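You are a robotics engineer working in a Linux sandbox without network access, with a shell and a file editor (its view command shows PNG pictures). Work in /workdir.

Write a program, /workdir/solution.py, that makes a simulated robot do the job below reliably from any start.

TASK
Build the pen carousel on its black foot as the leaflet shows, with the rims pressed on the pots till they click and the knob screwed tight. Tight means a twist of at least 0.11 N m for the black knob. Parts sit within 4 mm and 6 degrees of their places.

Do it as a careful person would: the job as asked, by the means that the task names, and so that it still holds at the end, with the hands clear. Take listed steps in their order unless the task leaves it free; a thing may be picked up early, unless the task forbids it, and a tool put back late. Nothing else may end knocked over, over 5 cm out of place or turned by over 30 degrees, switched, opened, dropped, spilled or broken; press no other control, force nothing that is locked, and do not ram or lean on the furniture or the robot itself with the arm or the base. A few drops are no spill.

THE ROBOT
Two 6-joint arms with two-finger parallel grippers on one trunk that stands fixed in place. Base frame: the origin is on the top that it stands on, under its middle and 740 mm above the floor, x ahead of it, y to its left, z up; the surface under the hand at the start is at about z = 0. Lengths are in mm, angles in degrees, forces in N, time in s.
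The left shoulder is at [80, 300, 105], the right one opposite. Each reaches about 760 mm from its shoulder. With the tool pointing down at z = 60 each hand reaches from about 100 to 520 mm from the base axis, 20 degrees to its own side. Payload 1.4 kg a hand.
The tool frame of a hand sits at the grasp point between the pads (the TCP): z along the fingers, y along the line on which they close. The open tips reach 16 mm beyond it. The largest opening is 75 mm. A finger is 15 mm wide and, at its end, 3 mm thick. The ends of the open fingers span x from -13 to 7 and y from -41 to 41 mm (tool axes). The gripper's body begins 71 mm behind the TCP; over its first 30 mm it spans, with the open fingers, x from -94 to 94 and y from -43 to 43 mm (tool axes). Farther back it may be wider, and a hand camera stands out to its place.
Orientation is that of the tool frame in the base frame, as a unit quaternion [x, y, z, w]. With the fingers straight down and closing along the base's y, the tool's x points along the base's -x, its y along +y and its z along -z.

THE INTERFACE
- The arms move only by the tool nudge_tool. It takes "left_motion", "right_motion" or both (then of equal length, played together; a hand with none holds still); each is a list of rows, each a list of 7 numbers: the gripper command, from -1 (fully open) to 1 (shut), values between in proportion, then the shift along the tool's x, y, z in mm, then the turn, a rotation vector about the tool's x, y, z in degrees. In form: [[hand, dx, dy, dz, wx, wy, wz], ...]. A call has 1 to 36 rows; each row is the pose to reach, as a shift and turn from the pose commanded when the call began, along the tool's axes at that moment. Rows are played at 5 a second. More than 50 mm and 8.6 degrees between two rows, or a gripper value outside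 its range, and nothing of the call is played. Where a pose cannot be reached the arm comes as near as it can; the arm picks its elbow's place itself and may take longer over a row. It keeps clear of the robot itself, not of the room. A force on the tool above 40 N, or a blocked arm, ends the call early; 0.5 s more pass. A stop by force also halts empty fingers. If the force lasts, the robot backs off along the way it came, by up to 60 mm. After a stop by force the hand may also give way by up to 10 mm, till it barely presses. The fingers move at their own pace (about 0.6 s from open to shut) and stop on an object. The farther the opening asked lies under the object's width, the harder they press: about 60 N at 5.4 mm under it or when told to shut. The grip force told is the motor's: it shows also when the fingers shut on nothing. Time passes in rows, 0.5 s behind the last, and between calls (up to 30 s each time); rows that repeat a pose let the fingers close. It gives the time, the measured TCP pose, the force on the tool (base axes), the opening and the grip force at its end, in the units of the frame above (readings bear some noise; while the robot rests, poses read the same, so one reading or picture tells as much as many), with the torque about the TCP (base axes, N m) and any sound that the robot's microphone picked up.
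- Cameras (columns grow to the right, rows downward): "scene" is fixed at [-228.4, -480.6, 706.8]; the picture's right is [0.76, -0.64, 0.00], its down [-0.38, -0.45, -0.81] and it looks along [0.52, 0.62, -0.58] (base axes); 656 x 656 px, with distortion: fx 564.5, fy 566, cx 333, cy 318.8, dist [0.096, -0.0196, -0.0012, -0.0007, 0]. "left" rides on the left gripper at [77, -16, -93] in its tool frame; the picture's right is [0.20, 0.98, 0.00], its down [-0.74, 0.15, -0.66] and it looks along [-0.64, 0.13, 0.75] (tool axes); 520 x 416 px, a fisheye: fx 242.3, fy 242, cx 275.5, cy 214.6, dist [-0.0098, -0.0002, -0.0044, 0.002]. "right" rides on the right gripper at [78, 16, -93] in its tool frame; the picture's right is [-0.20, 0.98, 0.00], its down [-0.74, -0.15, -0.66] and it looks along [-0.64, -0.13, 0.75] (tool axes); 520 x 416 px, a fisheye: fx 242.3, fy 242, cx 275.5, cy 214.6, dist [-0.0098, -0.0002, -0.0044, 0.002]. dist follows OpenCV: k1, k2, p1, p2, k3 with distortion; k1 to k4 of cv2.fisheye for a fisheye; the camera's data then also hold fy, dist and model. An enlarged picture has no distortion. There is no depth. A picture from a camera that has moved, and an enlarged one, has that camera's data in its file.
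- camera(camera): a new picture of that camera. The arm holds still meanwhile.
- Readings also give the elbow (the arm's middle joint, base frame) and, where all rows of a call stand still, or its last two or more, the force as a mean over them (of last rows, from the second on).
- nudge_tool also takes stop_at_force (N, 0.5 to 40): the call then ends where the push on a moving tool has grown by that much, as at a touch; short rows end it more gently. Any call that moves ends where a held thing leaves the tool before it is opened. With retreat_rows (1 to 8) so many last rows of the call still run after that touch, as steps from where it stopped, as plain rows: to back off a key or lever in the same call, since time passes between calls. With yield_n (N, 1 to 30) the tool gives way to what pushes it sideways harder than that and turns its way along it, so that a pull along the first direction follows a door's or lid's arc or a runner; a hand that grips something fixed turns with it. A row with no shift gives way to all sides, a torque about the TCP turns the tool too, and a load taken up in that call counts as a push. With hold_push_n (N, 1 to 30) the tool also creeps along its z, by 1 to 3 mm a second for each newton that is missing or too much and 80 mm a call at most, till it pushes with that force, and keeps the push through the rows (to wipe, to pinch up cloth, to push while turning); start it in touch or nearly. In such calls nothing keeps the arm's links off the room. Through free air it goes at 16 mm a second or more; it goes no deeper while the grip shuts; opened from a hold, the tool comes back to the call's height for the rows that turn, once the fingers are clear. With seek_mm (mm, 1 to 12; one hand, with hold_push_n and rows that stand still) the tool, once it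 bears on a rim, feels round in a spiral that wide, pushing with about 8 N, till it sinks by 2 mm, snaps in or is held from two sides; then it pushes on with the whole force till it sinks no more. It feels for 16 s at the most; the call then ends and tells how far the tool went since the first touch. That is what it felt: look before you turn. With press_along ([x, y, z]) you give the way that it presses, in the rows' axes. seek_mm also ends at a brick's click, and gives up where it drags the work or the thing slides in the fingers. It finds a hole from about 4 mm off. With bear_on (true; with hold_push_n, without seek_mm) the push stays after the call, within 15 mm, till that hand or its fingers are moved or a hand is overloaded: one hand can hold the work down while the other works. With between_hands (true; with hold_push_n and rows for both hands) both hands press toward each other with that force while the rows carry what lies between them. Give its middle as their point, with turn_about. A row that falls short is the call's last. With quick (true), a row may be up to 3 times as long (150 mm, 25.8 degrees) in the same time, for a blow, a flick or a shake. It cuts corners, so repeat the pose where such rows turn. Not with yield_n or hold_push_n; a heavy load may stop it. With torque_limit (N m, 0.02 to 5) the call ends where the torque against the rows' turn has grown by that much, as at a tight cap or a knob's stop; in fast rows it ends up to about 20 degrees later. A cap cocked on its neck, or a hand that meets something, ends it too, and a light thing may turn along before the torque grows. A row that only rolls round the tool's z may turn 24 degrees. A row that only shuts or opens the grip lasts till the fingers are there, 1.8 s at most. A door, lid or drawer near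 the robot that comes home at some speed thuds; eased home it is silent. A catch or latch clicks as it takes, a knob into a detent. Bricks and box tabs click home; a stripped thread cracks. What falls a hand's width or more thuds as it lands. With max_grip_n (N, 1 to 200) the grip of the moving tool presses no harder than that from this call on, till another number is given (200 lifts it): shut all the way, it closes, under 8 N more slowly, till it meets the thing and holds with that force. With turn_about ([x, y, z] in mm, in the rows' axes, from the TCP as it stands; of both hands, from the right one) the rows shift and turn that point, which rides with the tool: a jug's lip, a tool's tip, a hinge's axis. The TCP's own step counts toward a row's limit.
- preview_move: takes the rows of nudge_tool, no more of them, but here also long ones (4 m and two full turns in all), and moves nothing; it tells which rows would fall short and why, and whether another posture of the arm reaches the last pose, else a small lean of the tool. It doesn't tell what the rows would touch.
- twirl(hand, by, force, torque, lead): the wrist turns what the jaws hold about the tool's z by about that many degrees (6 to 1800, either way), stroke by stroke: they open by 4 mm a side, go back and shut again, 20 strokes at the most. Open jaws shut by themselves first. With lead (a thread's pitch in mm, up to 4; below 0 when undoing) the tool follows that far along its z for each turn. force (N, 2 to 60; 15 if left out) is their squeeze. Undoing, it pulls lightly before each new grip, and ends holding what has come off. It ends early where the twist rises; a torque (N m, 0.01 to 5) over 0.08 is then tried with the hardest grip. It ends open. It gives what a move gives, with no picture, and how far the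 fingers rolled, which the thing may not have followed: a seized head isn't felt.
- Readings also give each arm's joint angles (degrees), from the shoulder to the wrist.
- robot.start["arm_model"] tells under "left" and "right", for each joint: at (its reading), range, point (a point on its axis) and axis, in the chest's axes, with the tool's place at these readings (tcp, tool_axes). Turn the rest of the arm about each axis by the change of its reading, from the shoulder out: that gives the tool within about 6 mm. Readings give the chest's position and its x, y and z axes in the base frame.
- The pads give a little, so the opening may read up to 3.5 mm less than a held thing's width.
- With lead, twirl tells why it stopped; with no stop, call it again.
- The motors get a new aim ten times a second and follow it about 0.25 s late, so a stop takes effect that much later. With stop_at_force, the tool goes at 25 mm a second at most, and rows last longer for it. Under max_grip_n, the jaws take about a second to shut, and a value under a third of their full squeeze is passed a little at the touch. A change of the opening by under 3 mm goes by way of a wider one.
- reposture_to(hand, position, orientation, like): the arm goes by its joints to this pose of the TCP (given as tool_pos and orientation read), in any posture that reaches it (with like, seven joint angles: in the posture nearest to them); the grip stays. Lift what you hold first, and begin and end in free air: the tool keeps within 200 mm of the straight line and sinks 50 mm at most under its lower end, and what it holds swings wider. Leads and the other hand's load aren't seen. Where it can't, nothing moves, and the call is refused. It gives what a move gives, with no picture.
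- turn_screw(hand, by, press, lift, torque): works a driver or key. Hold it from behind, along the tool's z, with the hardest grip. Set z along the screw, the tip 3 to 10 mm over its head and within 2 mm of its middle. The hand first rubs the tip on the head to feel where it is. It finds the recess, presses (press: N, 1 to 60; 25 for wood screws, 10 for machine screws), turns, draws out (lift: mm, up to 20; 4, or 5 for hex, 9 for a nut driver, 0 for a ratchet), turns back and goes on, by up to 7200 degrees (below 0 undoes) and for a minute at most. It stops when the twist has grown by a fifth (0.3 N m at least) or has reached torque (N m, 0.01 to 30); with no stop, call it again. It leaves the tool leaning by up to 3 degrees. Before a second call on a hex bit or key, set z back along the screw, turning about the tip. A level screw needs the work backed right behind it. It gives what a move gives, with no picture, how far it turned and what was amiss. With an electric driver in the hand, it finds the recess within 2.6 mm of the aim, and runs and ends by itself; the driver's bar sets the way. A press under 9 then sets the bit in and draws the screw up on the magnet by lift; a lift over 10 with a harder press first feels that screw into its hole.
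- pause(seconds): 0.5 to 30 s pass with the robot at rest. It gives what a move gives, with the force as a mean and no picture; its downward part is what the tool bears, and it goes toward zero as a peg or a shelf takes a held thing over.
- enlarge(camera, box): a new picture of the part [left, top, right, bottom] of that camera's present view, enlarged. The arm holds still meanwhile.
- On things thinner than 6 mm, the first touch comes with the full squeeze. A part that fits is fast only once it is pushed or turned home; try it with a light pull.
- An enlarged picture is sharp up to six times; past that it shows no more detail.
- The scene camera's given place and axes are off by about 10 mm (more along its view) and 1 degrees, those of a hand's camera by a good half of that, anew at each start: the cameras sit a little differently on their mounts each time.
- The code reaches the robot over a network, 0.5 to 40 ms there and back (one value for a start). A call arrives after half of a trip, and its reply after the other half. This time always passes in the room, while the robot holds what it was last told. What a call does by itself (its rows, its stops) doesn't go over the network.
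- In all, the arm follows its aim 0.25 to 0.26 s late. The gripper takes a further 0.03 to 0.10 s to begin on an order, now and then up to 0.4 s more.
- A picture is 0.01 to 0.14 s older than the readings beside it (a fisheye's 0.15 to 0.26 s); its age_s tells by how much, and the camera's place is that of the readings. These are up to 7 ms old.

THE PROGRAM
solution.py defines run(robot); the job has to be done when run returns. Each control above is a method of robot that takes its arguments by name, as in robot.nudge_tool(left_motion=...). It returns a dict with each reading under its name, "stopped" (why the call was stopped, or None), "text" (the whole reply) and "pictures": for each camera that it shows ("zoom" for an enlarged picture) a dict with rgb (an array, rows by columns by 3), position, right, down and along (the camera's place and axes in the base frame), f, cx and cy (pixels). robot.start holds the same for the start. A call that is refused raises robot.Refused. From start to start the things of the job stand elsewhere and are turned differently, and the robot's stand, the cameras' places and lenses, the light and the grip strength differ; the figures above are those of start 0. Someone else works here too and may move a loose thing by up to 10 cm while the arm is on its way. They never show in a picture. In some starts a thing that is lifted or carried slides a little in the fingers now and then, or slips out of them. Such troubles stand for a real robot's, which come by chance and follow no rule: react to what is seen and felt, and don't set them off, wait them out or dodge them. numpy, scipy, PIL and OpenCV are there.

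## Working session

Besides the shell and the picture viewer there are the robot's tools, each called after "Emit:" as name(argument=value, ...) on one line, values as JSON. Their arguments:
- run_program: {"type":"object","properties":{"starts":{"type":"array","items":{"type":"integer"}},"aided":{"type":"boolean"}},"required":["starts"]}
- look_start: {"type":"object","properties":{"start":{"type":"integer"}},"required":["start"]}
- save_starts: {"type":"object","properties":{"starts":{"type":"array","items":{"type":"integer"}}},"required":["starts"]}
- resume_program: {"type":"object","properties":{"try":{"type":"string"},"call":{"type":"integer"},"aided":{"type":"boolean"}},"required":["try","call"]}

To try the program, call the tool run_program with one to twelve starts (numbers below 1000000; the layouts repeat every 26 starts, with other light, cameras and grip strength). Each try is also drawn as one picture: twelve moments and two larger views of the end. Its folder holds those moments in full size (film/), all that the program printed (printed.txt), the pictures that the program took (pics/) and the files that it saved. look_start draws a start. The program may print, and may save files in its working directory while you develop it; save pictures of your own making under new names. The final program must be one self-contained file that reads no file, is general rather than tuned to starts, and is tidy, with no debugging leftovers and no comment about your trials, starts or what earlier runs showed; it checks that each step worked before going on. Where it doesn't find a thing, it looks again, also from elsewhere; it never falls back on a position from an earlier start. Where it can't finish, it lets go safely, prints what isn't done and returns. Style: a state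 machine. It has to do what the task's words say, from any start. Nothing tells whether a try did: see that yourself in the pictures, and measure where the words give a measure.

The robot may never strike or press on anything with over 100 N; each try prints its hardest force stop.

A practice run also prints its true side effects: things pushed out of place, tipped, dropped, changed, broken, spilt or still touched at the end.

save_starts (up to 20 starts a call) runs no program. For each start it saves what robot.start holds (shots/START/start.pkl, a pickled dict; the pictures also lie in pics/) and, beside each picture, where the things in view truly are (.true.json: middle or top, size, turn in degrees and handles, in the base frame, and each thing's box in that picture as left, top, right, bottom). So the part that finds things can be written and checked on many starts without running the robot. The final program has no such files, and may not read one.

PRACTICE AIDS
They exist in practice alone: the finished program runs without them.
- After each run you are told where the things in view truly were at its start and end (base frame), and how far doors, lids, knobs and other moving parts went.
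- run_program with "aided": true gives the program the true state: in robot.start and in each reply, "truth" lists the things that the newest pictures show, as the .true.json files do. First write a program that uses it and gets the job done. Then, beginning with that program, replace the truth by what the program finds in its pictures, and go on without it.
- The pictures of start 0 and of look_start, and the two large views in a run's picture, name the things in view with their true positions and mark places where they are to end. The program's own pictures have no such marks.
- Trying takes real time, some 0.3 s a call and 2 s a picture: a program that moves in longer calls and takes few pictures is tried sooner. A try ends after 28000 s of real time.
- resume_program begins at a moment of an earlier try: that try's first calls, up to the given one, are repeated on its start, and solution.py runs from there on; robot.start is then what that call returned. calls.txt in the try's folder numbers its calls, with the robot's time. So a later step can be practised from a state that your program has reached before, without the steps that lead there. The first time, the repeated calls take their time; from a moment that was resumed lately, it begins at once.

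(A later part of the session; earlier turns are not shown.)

```bash
cd /workdir && cat src/60_arm.py src/80_scout.py
```

```text
# ---------------------------------------------------------------------------------------------
# Moving an arm
# ---------------------------------------------------------------------------------------------

class Setback(Exception):
    """Something did not go as planned."""


class Arm:
    """An arm: where its hand truly is, and how to bring it to a true pose in spite of friction."""

    WOBBLE = np.array([0.1, 0.12, 0.12, 0.2, 0.2, 0.2])
    STIFFNESS = np.array([1.4, 1.4, 1.4, 0.17, 0.17, 0.17])
    TWIST_PER_DEGREE = 0.17
    LEAD_PER_LOAD = np.outer([-0.09, 0.145], [0, 1, 0, 0, 0, 0])

    def __init__(self, robot, name, world):
        self.robot, self.name, self.world = robot, name, world
        self.side = 1 if name == "left" else -1
        self.base = arm_base(self.side)
        belief = self.belief = world.belief
        self.base_slot = belief.slot([3, 3, 3, 0.8, 0.8, 0.3])
        self.offset_slot = belief.slot([1.2, 1.5, 1.5, 2.2, 2.2, 2.2])
        self.sag_slot = belief.slot([0, 0.15, 0.25, 1.2, 1.2, 0])
        self.play_slot = belief.slot(0.1, [-0.22, -0.03, -0.03, -0.08, -0.2, -0.2])
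        self.scale_slot = belief.slot(0.6)
        self.wobble_slot = belief.slot(self.WOBBLE)
        self.joint_slots = slice(self.offset_slot.start, self.wobble_slot.stop)
        self.joints = self.home = None
        self.read(robot.start)
        self.command = self.joints.copy()
        self.lead = np.array([[-0.55, -0.7, -1.3, -1.0, -0.9, -0.7], [0.55, 0.05, 0.9, 0.95, 0.9, 0.75]])
        self.asked_opening = self.opening
        self.in_step = False
        self.direction, self.slack = np.zeros(6), np.zeros(6)
        self.camera = Camera(robot, name, belief, self)

    def read(self, reply):
        joints = np.delete(np.array(reply[self.name + "_joint angles"], float), 2)
        miss = reply[self.name + "_tool_pos"] - self.base - arm_chain(joints, self.side)[0][:3, 3]
        slope = arm_jacobian(joints, self.side)[:3]
        joints += slope.T @ np.linalg.solve(slope @ slope.T + 8 * np.eye(3), miss)
        if self.joints is not None and norm(joints - self.joints) > 0.3:
            self.belief.reset(self.wobble_slot, self.WOBBLE, keep=0.98 * math.exp(-norm(joints - self.joints) / 80))
        self.joints = joints
        self.opening = float(reply[self.name + "_grip_width"])
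        self.force = np.array(reply[self.name + "_contact_force"], float)
        self.torque = np.array(reply[self.name + "_ft_torque"], float)

    def read_pose(self):
        return shifted(arm_chain(self.joints, self.side)[0], self.base)

    def _error_terms(self, joints, slack):
        """What each joint's error grows with: nothing, its load, the motor's pull, its angle, and chance."""
        return np.array([np.ones(6), gravity_load(joints, self.side) - [0, 5, 4, 0.6, 0, 0], slack,
                         (joints - [20, 10, 100, 40, 90, 0]) * RAD, np.ones(6)])

    def _error(self, joints, slack):
        return (self._error_terms(joints, slack) * self.belief.mean[self.joint_slots].reshape(-1, 6)).sum(0)

    def _stand(self):
        return shifted(twist_pose(self.belief.mean[self.base_slot]), self.base)

    def true_joints(self):
        return self.joints + self._error(self.joints, self.slack)

    @property
    def pose(self):
        return self._stand() @ arm_chain(self.true_joints(), self.side)[0]

    def pose_at(self, joints):
        return self._stand() @ arm_chain(joints + self._error(joints, np.zeros(6)), self.side)[0]

    def frame(self):
        joints = self.true_joints()
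        hand = Frame(arm_chain(joints, self.side)[0])
        slope = np.kron(np.eye(2), hand.pose[:3, :3].T) @ arm_jacobian(joints, self.side)
        terms = self._error_terms(self.joints, self.slack)
        hand.slope[:, self.joint_slots] = np.hstack([slope * term for term in terms])
        return Frame(make_pose(self.base)) @ self.belief.frame(self.base_slot) @ hand

    def solve(self, pose, margin=2.0, slack=0.0):
        """The joint readings at which the hand truly has this pose, or None if there are none."""
        true = arm_joints(inverse(self._stand()) @ pose, self.side)
        if true is None:
            return None
        joints = true - self._error(true - self.belief.mean[self.offset_slot], slack + np.zeros(6))
        return joints if (joints > JOINT_LOW + margin).all() and (joints < JOINT_HIGH - margin).all() else None

    def links(self, joints):
        """Balls that cover the links at these joint readings."""
        _, points, axes = arm_chain(joints + self.belief.mean[self.offset_slot], self.side)
        return link_balls(points + self.base, axes, self.side)

    def choose_home(self):
        """Chooses a pose out of the way and off the walls, from which the hand's camera still sees the foot."""
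        foot, (low, high) = self.world.foot, self.world.sides
        best = heading(foot.position - self.base) + 35 * self.side if foot.known else 0
        for bearing in np.linspace(best, 0, 10):
            self.home = stance_pose(self, np.r_[bearing, HOME[1:]])
            _, y, _, radius = self.bulk(self.home).T
            if (y - radius).min() > low + 15 and (y + radius).max() < high - 15:
                break

    def bulk(self, pose):
        """Balls that roughly cover the whole arm with its hand at a pose."""
        hand = np.c_[transform(pose, [(-35, 0, -60), (60, 0, -105)]), (90, 50)]
        return np.vstack([self.links(self.solve(pose, -20)), hand])

    def shadow_balls(self, with_camera):
        """The balls that can hide something from a camera, the fingers and palm left out."""
        hand = hand_balls(self.opening, self.side)[-15:None if with_camera else -10] + [0, 0, 0, 2]
        hand[:, :3] = transform(self.pose, hand[:, :3])
        return np.vstack([hand, self.links(self.joints) + [0, 0, 0, 6], [(*self.base[:2], 40, 50)]])

    def _take(self, reply):
        for arm in self.world.arms:
            arm.read(reply)
        self.world.heard += str(reply.get("heard") or "")
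        trace("reply", self, reply)
        return reply

    def synchronise(self):
        """Gives the arm an absolute command, so that the relative ones that follow are known exactly."""
        joints = np.clip(self.joints, JOINT_LOW + 1, JOINT_HIGH - 1)
        pose = shifted(arm_chain(joints, self.side)[0], self.base)
        try:
            self._take(self.robot.reposture_to(hand=self.name, position=pose[:3, 3].tolist(),
                                               orientation=Rotation.from_matrix(pose[:3, :3]).as_quat().tolist(),
                                               like=np.insert(joints, 2, 0).tolist()))
        except self.robot.Refused:
            return
        self.command, self.in_step = joints, True

    def _rows(self, commands):
        back = inverse(arm_chain(self.command, self.side)[0])
        grip = float(np.clip(1 - 2 * self.asked_opening / FULL_OPENING, -1, 1))
        return [[grip, *pose_twist(back @ arm_chain(joints, self.side)[0]).tolist()] for joints in commands]

    def send(self, commands, **options):
        """Plays joint commands, one for each row. Tells whether all were played."""
        commands = np.clip(commands, JOINT_LOW - [0, 0, 6, 0, 0, 0], JOINT_HIGH)
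        steps = []
        for start, end in zip([self.command, *commands], commands):
            twist = pose_twist(inverse(arm_chain(start, self.side)[0]) @ arm_chain(end, self.side)[0])
            steps += list(np.linspace(start, end, int(max(norm(twist[:3]) / 46, norm(twist[3:]) / 8.2)) + 2)[1:])
        for first in range(0, len(steps), 36):
            batch = steps[first:first + 36]
            reply = self._take(self.robot.nudge_tool(**{self.name + "_motion": self._rows(batch)}, **options))
            self.command = batch[-1]
            if reply["stopped"] or "out of reach" in reply["text"]:
                self.command, self.in_step = self.joints.copy(), False
                self.synchronise()
                return False
        return True

    def leads(self, joints):
        """How far a command must lie under (first row) or over each joint's angle to move it against friction."""
        return self.lead + self.LEAD_PER_LOAD * gravity_load(joints, self.side)

    def _commands(self, path):
        """The commands that take the joints through these readings, leading each by its friction."""
        commands, command, last = [], self.command, self.joints
        self.direction = np.zeros(6)
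        for joints in path:
            moves = abs(joints - last) > np.where((joints - last) * self.direction > 0, 0, 0.09)
            self.direction = np.where(moves, np.sign(joints - last), self.direction)
            self.slack = np.clip(self.slack + moves * (joints - last) / 0.22, -1, 1)
            last = np.where(moves, joints, last)
            command = np.where(moves, joints + np.where(self.direction < 0, *self.leads(joints)), command)
            commands.append(command)
        return commands

    def follow(self, path, free=True, rest=2, **options):
        """Moves through joint readings, then eases the motors so that friction holds the joints still.

        In free air a joint that has moved trails its command by just its friction, which is learnt from that.
        """
        before, commands = self.joints, self._commands(path)
        eased = path[-1] + self.leads(path[-1]).mean(0)
        played = self.send(commands + [commands[-1]] * rest + [eased], **options)
        if free and played:
            short = np.clip(path[-1] - self.joints, -1, 1) * (np.ptp([before, *path], axis=0) > 0.3)
            self.lead += short * (0.2 + 0.12 * self.direction * [[-1], [1]])
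        return played

    def joint_path(self, poses, speed):
        """Joint readings, one for each row, that take the hand along true poses at `speed` mm a row."""
        way, last, slack = [self.joints], self.solve(self.pose, -9), self.slack
        for pose in poses:
            joints = self.solve(pose, 0.5)
            if joints is None:
                raise Setback(f"the {self.name} arm cannot reach so far")
            slack = np.where(abs(joints - last) > 0.09, np.sign(joints - last), slack)
            last = np.where((joints - last) * slack > 0, joints, last)
            way.append(joints - self.belief.mean[self.play_slot] * slack)
        way = np.array(way)
        hands = [arm_chain(joints, self.side)[0] for joints in way]
        twists = np.array([pose_twist(inverse(a) @ b) for a, b in zip(hands, hands[1:])])
        lengths = np.max([norm(twists[:, :3], axis=1), 5 * norm(twists[:, 3:], axis=1),
                          3.5 * abs(np.diff(way, axis=0)).max(1)], 0)
        marks = np.r_[0, np.cumsum(lengths + 1e-6)]
        count = math.ceil(marks[-1] / speed) + 2
        pace = np.minimum(np.minimum(np.arange(1, count + 1) / 2, (np.arange(count, 0, -1) - 0.6) / 2.8), 1)
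        stops = np.cumsum(pace) / pace.sum() * marks[-1]
        return np.stack([np.interp(stops, marks, column) for column in way.T], 1)

    def glide(self, poses, speed, **options):
        return self.follow(self.joint_path(poses, speed), **options)

    def straight(self, pose, speed, **options):
        return self.glide(stance_line(self, pose_stance(self, self.pose), pose_stance(self, pose), 5), speed, **options)

    def rise(self, height, speed=12):
        """Goes straight up, as far as that is within reach."""
        poses = [shifted(self.pose, step * UP) for step in np.linspace(0, height, int(height / 5) + 2)[1:]]
        poses = list(itertools.takewhile(lambda pose: self.solve(pose, 0.5) is not None, poses))
        if poses:
            self.glide(poses, speed, free=False)

    def travel(self, pose):
        """Goes to a pose by a free way."""
        load = self.load
        legs = Planner(self.world, self, max(self.opening, self.asked_opening), self.world.layout(), load=load).way(pose)
        trace("travel", self.name, pose_stance(self, pose), legs and [len(leg) for leg in legs])
        if legs is None:
            raise Setback(f"the {self.name} arm has no free way")
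        if not self.in_step:
            self.synchronise()
        for leg in legs:
            played = self.glide(leg, 28 if load else 38)
            self.check_grip()
            if norm(self.miss(leg[-1])) > (20 if played else 8):
                raise Setback(f"the {self.name} arm was held up on its way")

    def go_home(self):
        if norm(self.miss(self.home)) > 20:
            self.travel(self.home)

    @property
    def load(self):
        return next((thing for thing in self.world.things if thing.carrier is self), None)

    def grips(self, kind):
        return -9 < self.opening - kind.width < 3

    def check_grip(self):
        if self.load and not self.grips(self.load.kind):
            raise Setback(f"the {self.load.kind.name} has slipped out of the fingers")

    def miss(self, pose, point=PAD):
        """From where a point of the hand (tool axes) is to where this pose would put it."""
        return transform(pose, point) - transform(self.pose, point)

    def settle(self, pose, point=PAD, within=0.7, height_within=2.0, tries=4):
        """Brings a point of the hand to its place, the last bit with the wrist alone. Gives the level miss."""
        for _ in range(tries):
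            miss, turn = self.miss(pose, point), norm(pose_twist(inverse(self.pose) @ pose)[3:])
            trace("settle", _, miss, round(turn, 1))
            if norm(miss[:2]) > 3.5 or abs(miss[2]) > height_within or turn > 1 + within:
                self.glide([pose], 8)
            elif norm(miss[:2]) > within:
                step = np.zeros(6)
                step[3:5] = np.linalg.lstsq(self._slope(point)[:2, 3:5], miss[:2], rcond=0.2)[0]
                self.follow([self.joints + share * step for share in (0.6, 0.9)])
            else:
                break
        trace("settled", self.miss(pose, point))
        return norm(self.miss(pose, point)[:2])

    def _slope(self, point):
        """How a point of the hand moves with each joint, in mm for a degree."""
        slope = arm_jacobian(self.true_joints(), self.side)
        return slope[:3] + np.cross(slope[3:].T, self.pose[:3, :3] @ point).T * RAD

    def push(self, joints, force, point):
        """Strains the soft joints from these readings so that a point of the hand pushes with a force."""
        strain = force @ self._slope(point) / RAD / 1000 / self.STIFFNESS
        leads = self.leads(joints)
        lead = np.where([0, 1, 1, 0, 0, 0], np.where(strain < 0, *leads), leads.mean(0))
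        self.send([self.command + share * (joints + lead + strain - self.command) for share in (0.3, 0.6, 0.85, 1)])

    def wiggle(self):
        """Presses lightly to all sides in turn with the wrist, so that what the hand holds finds its way in."""
        spiral = [rot_z(45 * index)[:2, 0] * (1.3 + 0.06 * index) for index in range(22)]
        self.send([self.command + np.r_[0, 0, 0, side, 0] for side in spiral] + [self.command])

    def relax(self):
        self.send(np.linspace(self.command, self.joints + self.leads(self.joints).mean(0), 4)[1:])

    def set_opening(self, opening):
        self.asked_opening = min(opening, FULL_OPENING)
        return self.send([self.command] * 3)

    def shut(self, squeeze):
        self.asked_opening = 0.0
        return self.send([self.command] * 5, max_grip_n=squeeze)


# ---------------------------------------------------------------------------------------------
# Finding the parts
# ---------------------------------------------------------------------------------------------

class Scout:
    """Looks for the parts whose places aren't known, and has each find confirmed from a second side."""

    TILE = 150.0

    def __init__(self, world):
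        self.world = world
        spots = np.array([(x, y, 0) for x in np.arange(0, 800, SPOT_STEP) for y in np.arange(-700, 701, SPOT_STEP)])
        self.spots = spots[cdist(spots, [arm.base for arm in world.arms]).min(1) < 740]
        self.mistakes, self.sought = [], set()

    def missing(self):
        return [thing for thing in self.world.things if not thing.known]

    def middle(self):
        known = self.world.known()
        return np.mean([thing.position for thing in known], 0) if known else np.array([350.0, 0, 0])

    def _occupied(self, kind, middle, but=None):
        """Whether another part is there. A part that has fallen may lie on the wide, flat ones."""
        fallen = any(thing.last_seen is not None for thing in self.world.all(kind))
        return any(norm(thing.middle - middle) < (0.5 if fallen else 0.8) * (thing.kind.radius + kind.radius)
                   for thing in self.world.known()
                   if thing is not but and not (fallen and thing.kind in (FOOT, TURNTABLE)))

    def _suspicion(self, kind, pose):
        """What a find loses in quality for not being upright, and for being like earlier ones that were wrong."""
        return 0.05 * (lean(pose) > 45) + 0.15 * sum(
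            kind is other and norm((pose - wrong)[:3, 3]) < 20 and pose[:3, 2] @ wrong[:3, 2] > 0.7
            for other, wrong in self.mistakes)

    def dismiss(self, thing):
        trace("dropped", thing.kind.name, thing.middle)
        self.mistakes.append((thing.kind, thing.pose))
        thing.forget()

    def scan(self, view, spots):
        """Takes the best candidates in a picture for the missing parts, first for those that were lost."""
        wanted = sorted(self.missing(), key=lambda thing: thing.last_seen is None)
        eye = view.camera.frame().pose
        found = [(quality - self._suspicion(kind, eye @ pose), kind, pose)
                 for kind, thing in {thing.kind: thing for thing in reversed(wanted)}.items()
                 for quality, pose in self.world.candidates(view, thing, spots)]
        for quality, kind, pose in sorted(found, key=lambda item: -item[0]):
            thing = next((thing for thing in wanted if thing.kind is kind and not thing.known), None)
            middle = transform(view.camera.frame().pose @ pose, kind.middle)
            if thing and quality > 0.45 and not self._occupied(kind, middle):
                trace("found", kind.name, middle, round(lean(view.camera.frame().pose @ pose)), int(100 * quality))
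                if not self.world.adopt(thing, view, pose):
                    thing.forget()

    def scan_tiles(self, camera, spots):
        """Goes over the spots in enlarged pictures, in their order."""
        spots = spots[camera.lens.shows(transform(inverse(camera.frame().pose), spots))]
        spots = spots[~self.world.screen(camera)(spots + 15 * UP)]
        while len(spots) and self.missing():
            near = spots[norm(spots - spots[0], axis=1) < 1.5 * self.TILE]
            inside = norm(spots - (near.mean(0) + spots[0]) / 2, axis=1) < self.TILE
            corners = (spots[inside, None] + box_corners((-40, 40), (-40, 40), (0, 60))).reshape(-1, 3)
            self.scan(camera.close_up(corners), self.spots[cdist(self.spots, spots[inside]).min(1) < 1.1 * SPOT_STEP])
            spots = spots[~inside]

    def confirm(self):
        """Drops the finds that close-ups don't bear out."""
        for thing in [thing for thing in self.world.known() if not thing.confirmed]:
            self.world.turned_over(thing)
            looks, results = self.world.close_looks(thing), []
            while not thing.confirmed and len(results) < len(self.world.cameras):
                results.append(next(looks, None))
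            refuted = not thing.confirmed and results.count(False) >= max(results.count(True), 1)
            if refuted or self._occupied(thing.kind, thing.middle, but=thing):
                self.dismiss(thing)
        self.world.draw_fence()

    def around(self, middles, radius):
        gaps = cdist(self.spots[:, :2], np.array(middles)[:, :2]).min(1)
        return self.spots[np.argsort(gaps)][:np.sum(gaps < radius)]

    def look_from(self, arm, turn, distance, height, swivel, tilt):
        """Looks with a hand's camera from a stance toward the parts, or one farther out if that isn't free."""
        world = self.world
        planner = Planner(world, arm, arm.opening, world.layout())
        bearing = heading(self.middle() - arm.base) + turn * arm.side
        for farther in (0, 40, 80, 120):
            pose = stance_pose(arm, [bearing, distance + farther, height, swivel * arm.side, tilt, 0])
            if planner.check(pose)[0] > 15 and planner.way(pose):
                arm.travel(pose)
                self.look_round(arm)
                return

    def look_round(self, arm):
        for camera in (arm.camera, self.world.scene):
            if camera.arm or self.missing():
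                view = camera.wide()
                self.world.track_all(view)
                self.scan(view, self.around([self.middle()], 450))

    def survey(self):
        """Finds the parts in the scene camera, then lets each hand look at them, which calibrates it."""
        world = self.world
        self.scan(world.scene.wide(), self.spots)
        self.scan_tiles(world.scene, self.around([self.middle()], 330 if len(world.known()) > 3 else 900))
        for arm in world.arms:
            self.look_from(arm, 8, 175, 245, 0, 35)
            self.look_from(arm, -12, 200, 215, 20, 22)
            arm.go_home()
            self.look_round(arm)
        self.confirm()

    def search(self, needed):
        """Looks for missing parts: where they were last, then all round, then from other places.

        Parts that were sought in vain before get only a glance, till one of their kind is needed.
        """
        world = self.world
        if not needed and self.sought.issuperset(self.missing()):
            self.scan(world.scene.wide(), self.around([self.middle()], 450))
            self.confirm()
            return
        hints = [thing.last_seen[:3, 3] for thing in self.missing() if thing.last_seen is not None]
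        for spots in ([self.around(hints, 140)] if hints else []) + [self.around([self.middle()], 380)]:
            for camera in world.cameras:
                if self.missing():
                    self.scan_tiles(camera, spots)
                    self.confirm()
        for arm in sorted(world.arms, key=lambda arm: norm(arm.base - self.middle())):
            far, low = min(norm(self.middle() - arm.base), 400), 140 if world.foot.known else 200
            for stance in ((0, 175, low, 0, 3), (0, 175, 235, 0, 25), (-35, 220, 235, 0, 25), (35, 220, 235, 0, 25),
                           (-25, far, 235, 45, 35), (25, far, 235, -45, 35)):
                if self.missing():
                    world.other(arm).go_home()
                    self.look_from(arm, *stance)
                    self.scan_tiles(world.scene, self.around(hints or [self.middle()], 140 if hints else 330))
                    self.confirm()
        self.sought = set(self.missing())
        if self.sought:
            self.mistakes = []
```

```bash
cd /workdir && cat src/70_planner.py
```

```text
# ---------------------------------------------------------------------------------------------
# Finding a free way
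# ---------------------------------------------------------------------------------------------

HOVER = 14.0
AWKWARD = 3.0
SKEW = 15.0
HOME = np.array([0.0, 175, 245, 0, 35, 0])


def pose_stance(arm, pose):
    """A hand's pose as a stance: the pads' bearing, distance and height from the arm, swivel, tilt and roll."""
    pad = transform(pose, PAD)
    azimuth, tilt, roll = Rotation.from_matrix(pose[:3, :3] @ rot_x(180)).as_euler("ZYX", degrees=True)
    bearing = heading(pad - arm.base)
    return np.array([bearing, norm((pad - arm.base)[:2]), pad[2], wrap(azimuth - bearing - 180), tilt, roll])


def stance_pose(arm, stance):
    bearing, distance, height, swivel, tilt, roll = stance
    rotation = hand_rotation(bearing + 180 + swivel, tilt, roll)
    return make_pose(arm.base * [1, 1, 0] + rot_z(bearing) @ [distance, 0, height] - rotation @ PAD, rotation)


def stance_gap(a, b):
    """About how far the hand's farthest corner travels between stances."""
    change = abs(a - b)
    around = change[..., 0] * RAD * np.maximum((a[..., 1] + b[..., 1]) / 2, 150)
    return np.hypot(around, norm(change[..., 1:3], axis=-1)) + 1.5 * norm(change[..., 3:], axis=-1)


def stance_line(arm, a, b, step=10):
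    return [stance_pose(arm, stance) for stance in np.linspace(a, b, int(stance_gap(a, b) / step) + 2)[1:]]


def pick_pose(kind, pose, azimuth, tilt, height=0.0):
    """The hand's pose at a height over its grip on a part, which it takes by the nearer end.

    A part far out, or close to an arm's plate, is come at on a slant and taken with the edge of the pads.
    """
    back = rot_z(azimuth)[:, 0]
    end = np.clip(-5 * pose[:3, 2] @ hand_rotation(azimuth, tilt)[:, 2], -1, 1)
    pad = transform(pose, kind.middle + end * (kind.grip_height * UP - kind.middle))
    pad[2] = max(pad[2], 11)
    way = UP + 0.3 * back * (int(tilt > 42) - int(tilt < 0))
    edge = min(max(tilt - 50, 0), 3) * (1.3 * UP + 0.8 * back) + [4 * (plate_gaps(pad) < 15), 0, 0]
    return hand_pose(pad + edge + height * way, azimuth, tilt)


class Planner:
    """Keeps one arm, and what it carries, clear of everything else; `alone` has the other arm at its home."""

    CLUTTER = 22

    def __init__(self, world, arm, opening, layout, ignore=(), load=None, alone=False):
        self.arm, self.opening = arm, opening
        self.hand = hand_balls(opening, arm.side)
        self.body = slice(2 * len(FINGER_BALLS), len(self.hand))
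        if load:
            skin = transform(inverse(arm.pose) @ load.pose, load.kind.skin)
            self.hand = np.vstack([self.hand, np.c_[skin, np.full(len(skin), 1 + load.kind.radius / 25)]])
        self.columns = np.array([(0, 0, 28, 2000), (0, 0, 52, 80)] + [(*a.base[:2], 48, 130) for a in world.arms]
                                + [column for thing, pose in layout.items() if thing not in ignore
                                   for column in thing.kind.columns(pose)])
        other = world.other(arm)
        self.other = other.bulk(other.home if alone else other.pose)
        self.fence, self.sides = world.fence, world.sides

    def _gaps(self, balls, columns):
        beside = norm(balls[:, None, :2] - columns[:, :2], axis=2) - columns[:, 2]
        above = balls[:, 2:3] - columns[:, 3]
        to_columns = np.hypot(np.maximum(beside, 0), np.maximum(above, 0)).min(1)
        return np.minimum(to_columns, ball_gaps(balls[:, :3], self.other)) - balls[:, 3]

    def check(self, pose, margin=2.0):
        """The smallest gap round the arm at a pose (below 0 if it can't be there), and how awkward the pose is."""
        joints = self.arm.solve(pose, margin)
        if joints is None:
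            return -99.0, 0.0
        hand, links = np.c_[transform(pose, self.hand[:, :3]), self.hand[:, 3]], self.arm.links(joints)
        gaps = self._gaps(hand, self.columns)
        gaps[self.body] -= 2
        floor = (hand[:, 2] - hand[:, 3])[self.hand[:, 2] < -50].min()
        _, y, _, radius = np.vstack([hand, links]).T
        wall = (np.minimum(y - self.sides[0], self.sides[1] - y) - radius).min()
        gap = min(gaps.min(), self._gaps(links[4:], self.columns).min() - 5, floor, wall,
                  own_gap(joints, self.arm.side, self.opening))
        outside = ((hand[:, :2] @ self.fence[:, :2].T + self.fence[:, 2]).max(1) + hand[:, 3]).max()
        cramp = np.minimum(joints - JOINT_LOW, JOINT_HIGH - joints).min()
        return gap, float(2 * ramp(floor, self.CLUTTER + 10, self.CLUTTER - 5) + 6 * ramp(outside, 35, 125)
                          + 2 * ramp(cramp, 10, 2) ** 2)

    def cost(self, poses):
        """The cost of the worst of these poses."""
        worst = 0.0
        for pose in poses:
            gap, awkward = self.check(pose)
            if gap < 1.5:
                return math.inf
            worst = max(worst, awkward + 5 * float(ramp(gap, 18, 0)) ** 2)
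        return worst

    def grip_cost(self, kind, pose, azimuth, tilt):
        """The cost of coming down to a part on the table. A hand that leans back soon runs out of reach above it."""
        *way, above = (pick_pose(kind, pose, azimuth, tilt, height) for height in (0, 32, 16, 100))
        return self.cost(way) + 5 * (tilt < 0 and self.arm.solve(above) is None)

    def _line(self, a, b):
        """Poses from one stance to another: straight if the joints allow that, else by turning each joint evenly."""
        poses = stance_line(self.arm, a, b)
        if all(self.arm.solve(pose, 1) is not None for pose in poses):
            return poses
        start, end = (self.arm.solve(stance_pose(self.arm, stance), -90) for stance in (a, b))
        way = np.linspace(start, end, len(poses) + 1 + int(abs(end - start).max() / 6))[1:]
        return [self.arm.pose_at(joints) for joints in np.clip(way, JOINT_LOW + 1.5, JOINT_HIGH - 1.5)]

    def _line_cost(self, poses, least):
        cost = 0.0
        for pose in poses[3::4] + [pose for index, pose in enumerate(poses) if index % 4 != 3]:
            gap, awkward = self.check(pose, 1)
            if gap < least:
                return math.inf
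            cost += 0.3 * awkward + 4 * float(ramp(gap, 35, 5)) ** 2
        return cost / len(poses)

    def way(self, goal):
        """Poses that lead from where the hand is to a goal, or None."""
        ends = [pose_stance(self.arm, pose) for pose in (self.arm.pose, goal)]
        gaps = self.check(self.arm.pose, -90)[0], self.check(goal, 1)[0]
        if gaps[1] < 0:
            return None
        least = max(min(12, gaps[0] - 1, gaps[1] - 1), -5)
        nodes = [end + [0, -back, rise, 0, lean_back, 0] for end in ends for rise in (30, 70, 120, 180)
                 for back, lean_back in ((0, 0), (0, 15), (50, 0))]
        bearings = np.linspace(ends[0][0], ends[1][0], 3)
        nodes += [end * [1, 1, 1, ease, 1, 1] + [0, 0, rise, 0, lean_to * (25 - end[4]), 0] for end in ends
                  for rise in (30, 100) for ease, lean_to in ((0.5, 0), (1, 1), (0.5, 0.5))]
        nodes += [np.array([bearing, distance, height, 0, tilt, 0]) for bearing in bearings
                  for distance in (200, 300, 420) for height, tilt in ((150, 25), (230, 35), (300, 50))]
        nodes = np.array(ends + [node for node in nodes if self.check(stance_pose(self.arm, node))[0] > least])
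        costs = stance_gap(nodes[:, None], nodes) + 25
        checked = set()
        while True:
            _, before = dijkstra(costs, indices=1, return_predecessors=True)
            if before[0] < 0:
                return None
            route = [0]
            while route[-1] != 1:
                route.append(before[route[-1]])
            legs = list(zip(route, route[1:]))
            fresh = [leg for leg in legs if frozenset(leg) not in checked]
            if not fresh:
                return [self._line(nodes[a], nodes[b]) for a, b in legs]
            a, b = fresh[0]
            checked.add(frozenset((a, b)))
            costs[a, b] = costs[b, a] = costs[a, b] * (1 + self._line_cost(self._line(nodes[a], nodes[b]), least))


@dataclass
class Step:
    """Where a part goes: to `seat`, in the axes of the part of an earlier step or (None) of the table.

    It begins to engage `depth` above its seat.
    """

    kind: Kind
    after: object
    seat: np.ndarray
    depth: float
    thing: Thing | None = None
    done: bool = False

    @property
    def support(self):
        return self.after and self.after.thing

    def target(self, layout):
        return transform(layout[self.support], self.seat) if self.after else self.seat


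@dataclass
class Grasp:
    """How a part is moved: the hand's tilt and its azimuth at both ends.

    It is let go `slide` over its seat; the hand can turn the knob by `sweep` to either side.
    A fallen part is turned on the way, as the hand comes to its `new_tilt`.
    """

    cost: float
    thing: Thing = None
    arm: Arm = None
    tilt: float = 0.0
    pick_azimuth: float = 0.0
    place_azimuth: float = 0.0
    slide: float = 0.0
    sweep: float = 0.0
    pick_cost: float = math.inf
    step: Step = None
    new_tilt: float | None = None


class GraspPlanner:
    """Chooses the arm and the hand's angles for moving a part, with the parts laid out as given."""

    TILTS = (-25, -12, 0, 10, 15, 20, 25, 30, 35, 40, 45, 48, 51, 53)
    TUMBLES = [(tilt, tilt - math.copysign(turn, tilt)) for turn in (90, 80) for tilt in (-42, -33, -25, -15, 38, 47, 54)]
    SHIFTS = [(tilt, tilt) for tilt in (0, 15, -15, 30, -30, 45)]
    SWIVELS = sorted(range(-120, 121, 15), key=abs)

    def __init__(self, world, layout):
        self.world, self.layout = world, layout

    def _azimuths(self, arm, position):
        bearing = 15 * round(heading(position - arm.base) / 15)
        return [(bearing + 180 + swivel, (swivel / 90) ** 2) for swivel in self.SWIVELS]

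    def picks(self, thing, arm, tilt, limit, ignore=(), azimuths=None):
        """Yields (cost, azimuth) for the ways to pick a part up that cost less than `limit`."""
        kind, pose = thing.kind, self.layout[thing]
        planner = Planner(self.world, arm, kind.opening, self.layout, (thing, *ignore), alone=True)
        failed = [grasp for grasp in self.world.failed_grasps if grasp.thing is thing and grasp.arm is arm]
        for azimuth, cost in self._azimuths(arm, pose[:3, 3]) if azimuths is None else azimuths:
            cost += sum(2 * ramp(abs(wrap(azimuth - grasp.pick_azimuth)) + 2 * abs(tilt - grasp.tilt), 60, 0)
                        for grasp in failed)
            if cost < limit:
                cost += planner.grip_cost(kind, pose, azimuth, tilt)
                if cost < limit:
                    yield cost, azimuth

    def places(self, thing, step, arm, tilt, limit):
        """Yields (cost, azimuth, slide, sweep). The first parts slide the last way down, as the post meets the palm."""
        kind, position = thing.kind, step.target(self.layout)
        ignore = (thing, *(self.world.all(DISH) if kind is COLLAR and step.support else ()),
                  *([step.support] if kind is RIM else ()))
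        planner = Planner(self.world, arm, kind.opening, self.layout, ignore, alone=True)
        pad = position + kind.grip_height * UP

        def cost_at(azimuths, heights):
            return planner.cost(hand_pose(pad + height * UP, azimuth, tilt) for azimuth in azimuths for height in heights)

        for azimuth, cost in self._azimuths(arm, position):
            if cost >= limit:
                return
            slide = sweep = 0
            if kind in (RING, TURNTABLE) and step.support:
                slide = next((height for height in range(0, 100, 4)
                              if planner.check(hand_pose(pad + height * UP, azimuth, tilt))[0] > 4), 100)
            cost += slide / 40 + cost_at([azimuth], np.linspace(step.depth + HOVER + 6, slide + 12 * (slide > 0), 4))
            if kind is KNOB and step.support and cost < limit:
                extra, sweep = min((cost_at(azimuth + np.linspace(-half - 3, half + 3, 7), (0, step.depth)) + 240 / half - 4, half)
                                   for half in (60, 50, 40, 25))
                cost += extra
            if cost < limit:
                yield cost, azimuth, slide, sweep

    def best(self, thing, step, enough=0.0):
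        """The cheapest way to bring a part to a step's seat; the search ends early at one that is cheap enough."""
        best = Grasp(math.inf)
        ideal = 10 if thing.kind is RIM else 28
        tilts = [tilt for tilt in self.TILTS if tilt >= 0 or not step.support]
        for tilt, arm in itertools.product(sorted(tilts, key=lambda tilt: abs(tilt - ideal)), self.world.arms):
            base = ((tilt - ideal) / 25) ** 2 + norm(step.target(self.layout) - arm.base) / 1500
            picks = sorted(self.picks(thing, arm, tilt, best.cost - base))
            places = list(self.places(thing, step, arm, tilt, best.cost - base - picks[0][0])) if picks else []
            for (pick, start), (place, end, slide, sweep) in itertools.product(picks, places):
                cost = base + pick + place + (thing.kind is TURNTABLE) * abs(wrap(end - start, 120)) / 5
                if cost < best.cost:
                    best = Grasp(cost, thing, arm, tilt, start, end, slide, sweep, pick, step)
            if best.pick_cost < enough:
                break
        return best

    def choose(self, step, things, enough):
        """The grasp for a step. Of like parts, those near the foot go first, as they get harder to reach."""
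        grasps = []
        for thing in sorted(things, key=lambda thing: norm(self.layout[thing][:3, 3] - self.world.foot.position)):
            grasps.append(self.best(thing, step, enough))
            if grasps[-1].pick_cost < AWKWARD:
                return grasps[-1]
            grasps[-1].thing = thing
        return min(grasps, key=lambda grasp: grasp.cost, default=Grasp(math.inf))

    def free_spots(self, thing):
        """Spots on the table with room for a part, the roomiest and handiest first."""
        foot = self.world.foot.position
        spots = np.array([foot * [1, 1, 0] + (x, y, 0) for x in range(-300, 301, 25) for y in range(-300, 301, 25)])
        columns = np.array([(0, 0, 60, 0), (*foot[:2], TURNTABLE.radius + 10, 0)]
                           + [(*arm.base[:2], 110, 0) for arm in self.world.arms]
                           + [(*lost.last_seen[:2, 3], 70, 0) for lost in self.world.things
                              if not lost.known and lost.last_seen is not None]
                           + [column for other, pose in self.layout.items() if other is not thing
                              for column in other.kind.columns(pose)])
        room = (cdist(spots[:, :2], columns[:, :2]) - columns[:, 2]).min(1) - thing.kind.radius
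        inside = -(spots[:, :2] @ self.world.ground[:, :2].T + self.world.ground[:, 2]).max(1) - thing.kind.radius
        arm = min(self.world.arms, key=lambda arm: norm(arm.base - foot))
        costs = abs(norm((spots - arm.base)[:, :2], axis=1) - 350) / 100 - np.minimum(room, 60) / 20 - np.minimum(inside, 30) / 30
        chosen = []
        for index in np.argsort(costs):
            if room[index] > 18 and inside[index] > 0 and all(norm(spots[index] - spot) > 40 for spot in chosen):
                chosen.append(spots[index])
        return chosen[:16]

    def set_aside(self, thing, worth):
        """The best way to move a part to a free spot, with `worth(pose)` as the further cost of having it there."""
        best, least = None, math.inf
        for spot in self.free_spots(thing):
            later = worth(make_pose(spot))
            if later < least:
                grasp = self.best(thing, Step(thing.kind, None, spot, 0), enough=1)
                if later + grasp.cost < least:
                    best, least = grasp, later + grasp.cost
                    if least - grasp.pick_cost < 2:
                        break
        return best

    def _with(self, thing, pose):
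        return GraspPlanner(self.world, {**self.layout, thing: pose})

    def _tumble_picks(self, thing, tilts):
        """The cheapest grasp on a fallen part for each arm and each pair of tilts, so that it turns the right way."""
        pose, grasps = self.layout[thing], []
        for arm, (tilt, new_tilt) in itertools.product(self.world.arms, tilts):
            ends = (0, 180) if thing.kind in TUBES or tilt == new_tilt else (0,) if tilt > 0 else (180,)
            along = [(heading(pose[:3, 2]) + end + skew, abs(skew) / 10) for end in ends for skew in (0, -SKEW, SKEW)]
            for cost, azimuth in sorted(self.picks(thing, arm, tilt, math.inf, (), along if lies(pose) else None))[:1]:
                grasps.append(Grasp(cost + (90 - abs(new_tilt - tilt)) / 10, thing, arm, tilt, azimuth, new_tilt=new_tilt))
        return sorted(grasps, key=lambda grasp: grasp.cost)

    def tumble(self, thing):
        """The best way to bring a fallen part a quarter turn nearer to upright, or to lay it where that can be done."""
        kind, best, spots = thing.kind, Grasp(math.inf), self.free_spots(thing)
        for grasp in self._tumble_picks(thing, self.TUMBLES + self.SHIFTS):
            if best.cost < math.inf and (grasp.cost > best.cost or grasp.tilt == grasp.new_tilt):
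                continue
            held = hand_rotation(grasp.pick_azimuth, grasp.tilt).T @ self.layout[thing][:3, :3]
            planner = Planner(self.world, grasp.arm, kind.opening, self.layout, (thing,), alone=True)
            places = []
            for spot in spots:
                for azimuth, cost in self._azimuths(grasp.arm, spot):
                    pose = kind.at_rest(spot, hand_rotation(azimuth, grasp.new_tilt) @ held)
                    cost += planner.grip_cost(kind, pose, azimuth, grasp.new_tilt)
                    places.append((grasp.cost + cost, azimuth, spot, pose))
            for cost, azimuth, spot, pose in sorted(places, key=lambda place: place[0])[:40]:
                if cost < best.cost and lean(pose) > 45:
                    further = self._with(thing, pose)._tumble_picks(thing, self.TUMBLES)
                    cost += further[0].cost + 5 if further else math.inf
                if cost < best.cost:
                    best = replace(grasp, cost=cost, place_azimuth=azimuth, step=Step(kind, None, spot, 0))
        return best

    def can_pick(self, thing, ignore=()):
        return any(next(self.picks(thing, arm, tilt, math.inf, ignore), None)
                   for tilt, arm in itertools.product(self.TILTS, self.world.arms))


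def forecast(world, steps):
    """Plays the open steps through in thought. Yields each with its grasp and the layout at its turn."""
    layout = world.layout()
    loose = world.standing()
    for step in steps:
        things = [thing for thing in loose if thing.kind is step.kind]
        if step.done or not things or step.support is None:
            continue
        grasp = GraspPlanner(world, layout).choose(step, things, enough=1)
        step.thing = grasp.thing
        yield step, grasp, layout
        loose.remove(step.thing)
        layout = {**layout, step.thing: make_pose(step.target(layout), layout[step.thing][:3, :3])}


def next_grasp(world, steps, may_clear):
    """The next move: the leaflet's next step, or first setting aside a part that would be hard to get at."""
    now = GraspPlanner(world, world.layout())
    current = next(step for step in steps if not step.done)
    for thing, pose in now.layout.items():
        grasp = now.tumble(thing) if lean(pose) > 45 else Grasp(math.inf)
        if grasp.cost < math.inf:
            return grasp
    for step, grasp, layout in forecast(world, steps) if may_clear else ():
        thing = step.thing
        reach = norm((thing.position - world.foot.position)[:2]) - thing.kind.radius
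        crowds = current.kind is TURNTABLE and step is not current and thing.kind.height > 20 and reach < TURNTABLE.radius + 7
        trace("forecast", thing.kind.name, round(grasp.pick_cost, 1), crowds) if crowds or grasp.pick_cost > 1 else 0
        if not crowds and grasp.pick_cost < AWKWARD:
            continue
        if now.can_pick(thing):
            movers = [thing]
        else:
            movers = [other for other in world.standing() if other.kind not in (TURNTABLE, current.kind)
                      and other is not thing and norm(other.position - thing.position) < 220 and now.can_pick(thing, [other])]
        for mover in movers:
            def worth(pose):
                cost = GraspPlanner(world, {**layout, mover: pose}).best(thing, step, enough=0.5).pick_cost
                return cost if cost < AWKWARD else math.inf if mover is thing else 3

            aside = now.set_aside(mover, worth)
            if aside and (crowds or aside.pick_cost < grasp.pick_cost - 1):
                return aside
    return now.choose(current, [thing for thing in world.standing() if thing.kind is current.kind], enough=0)
```

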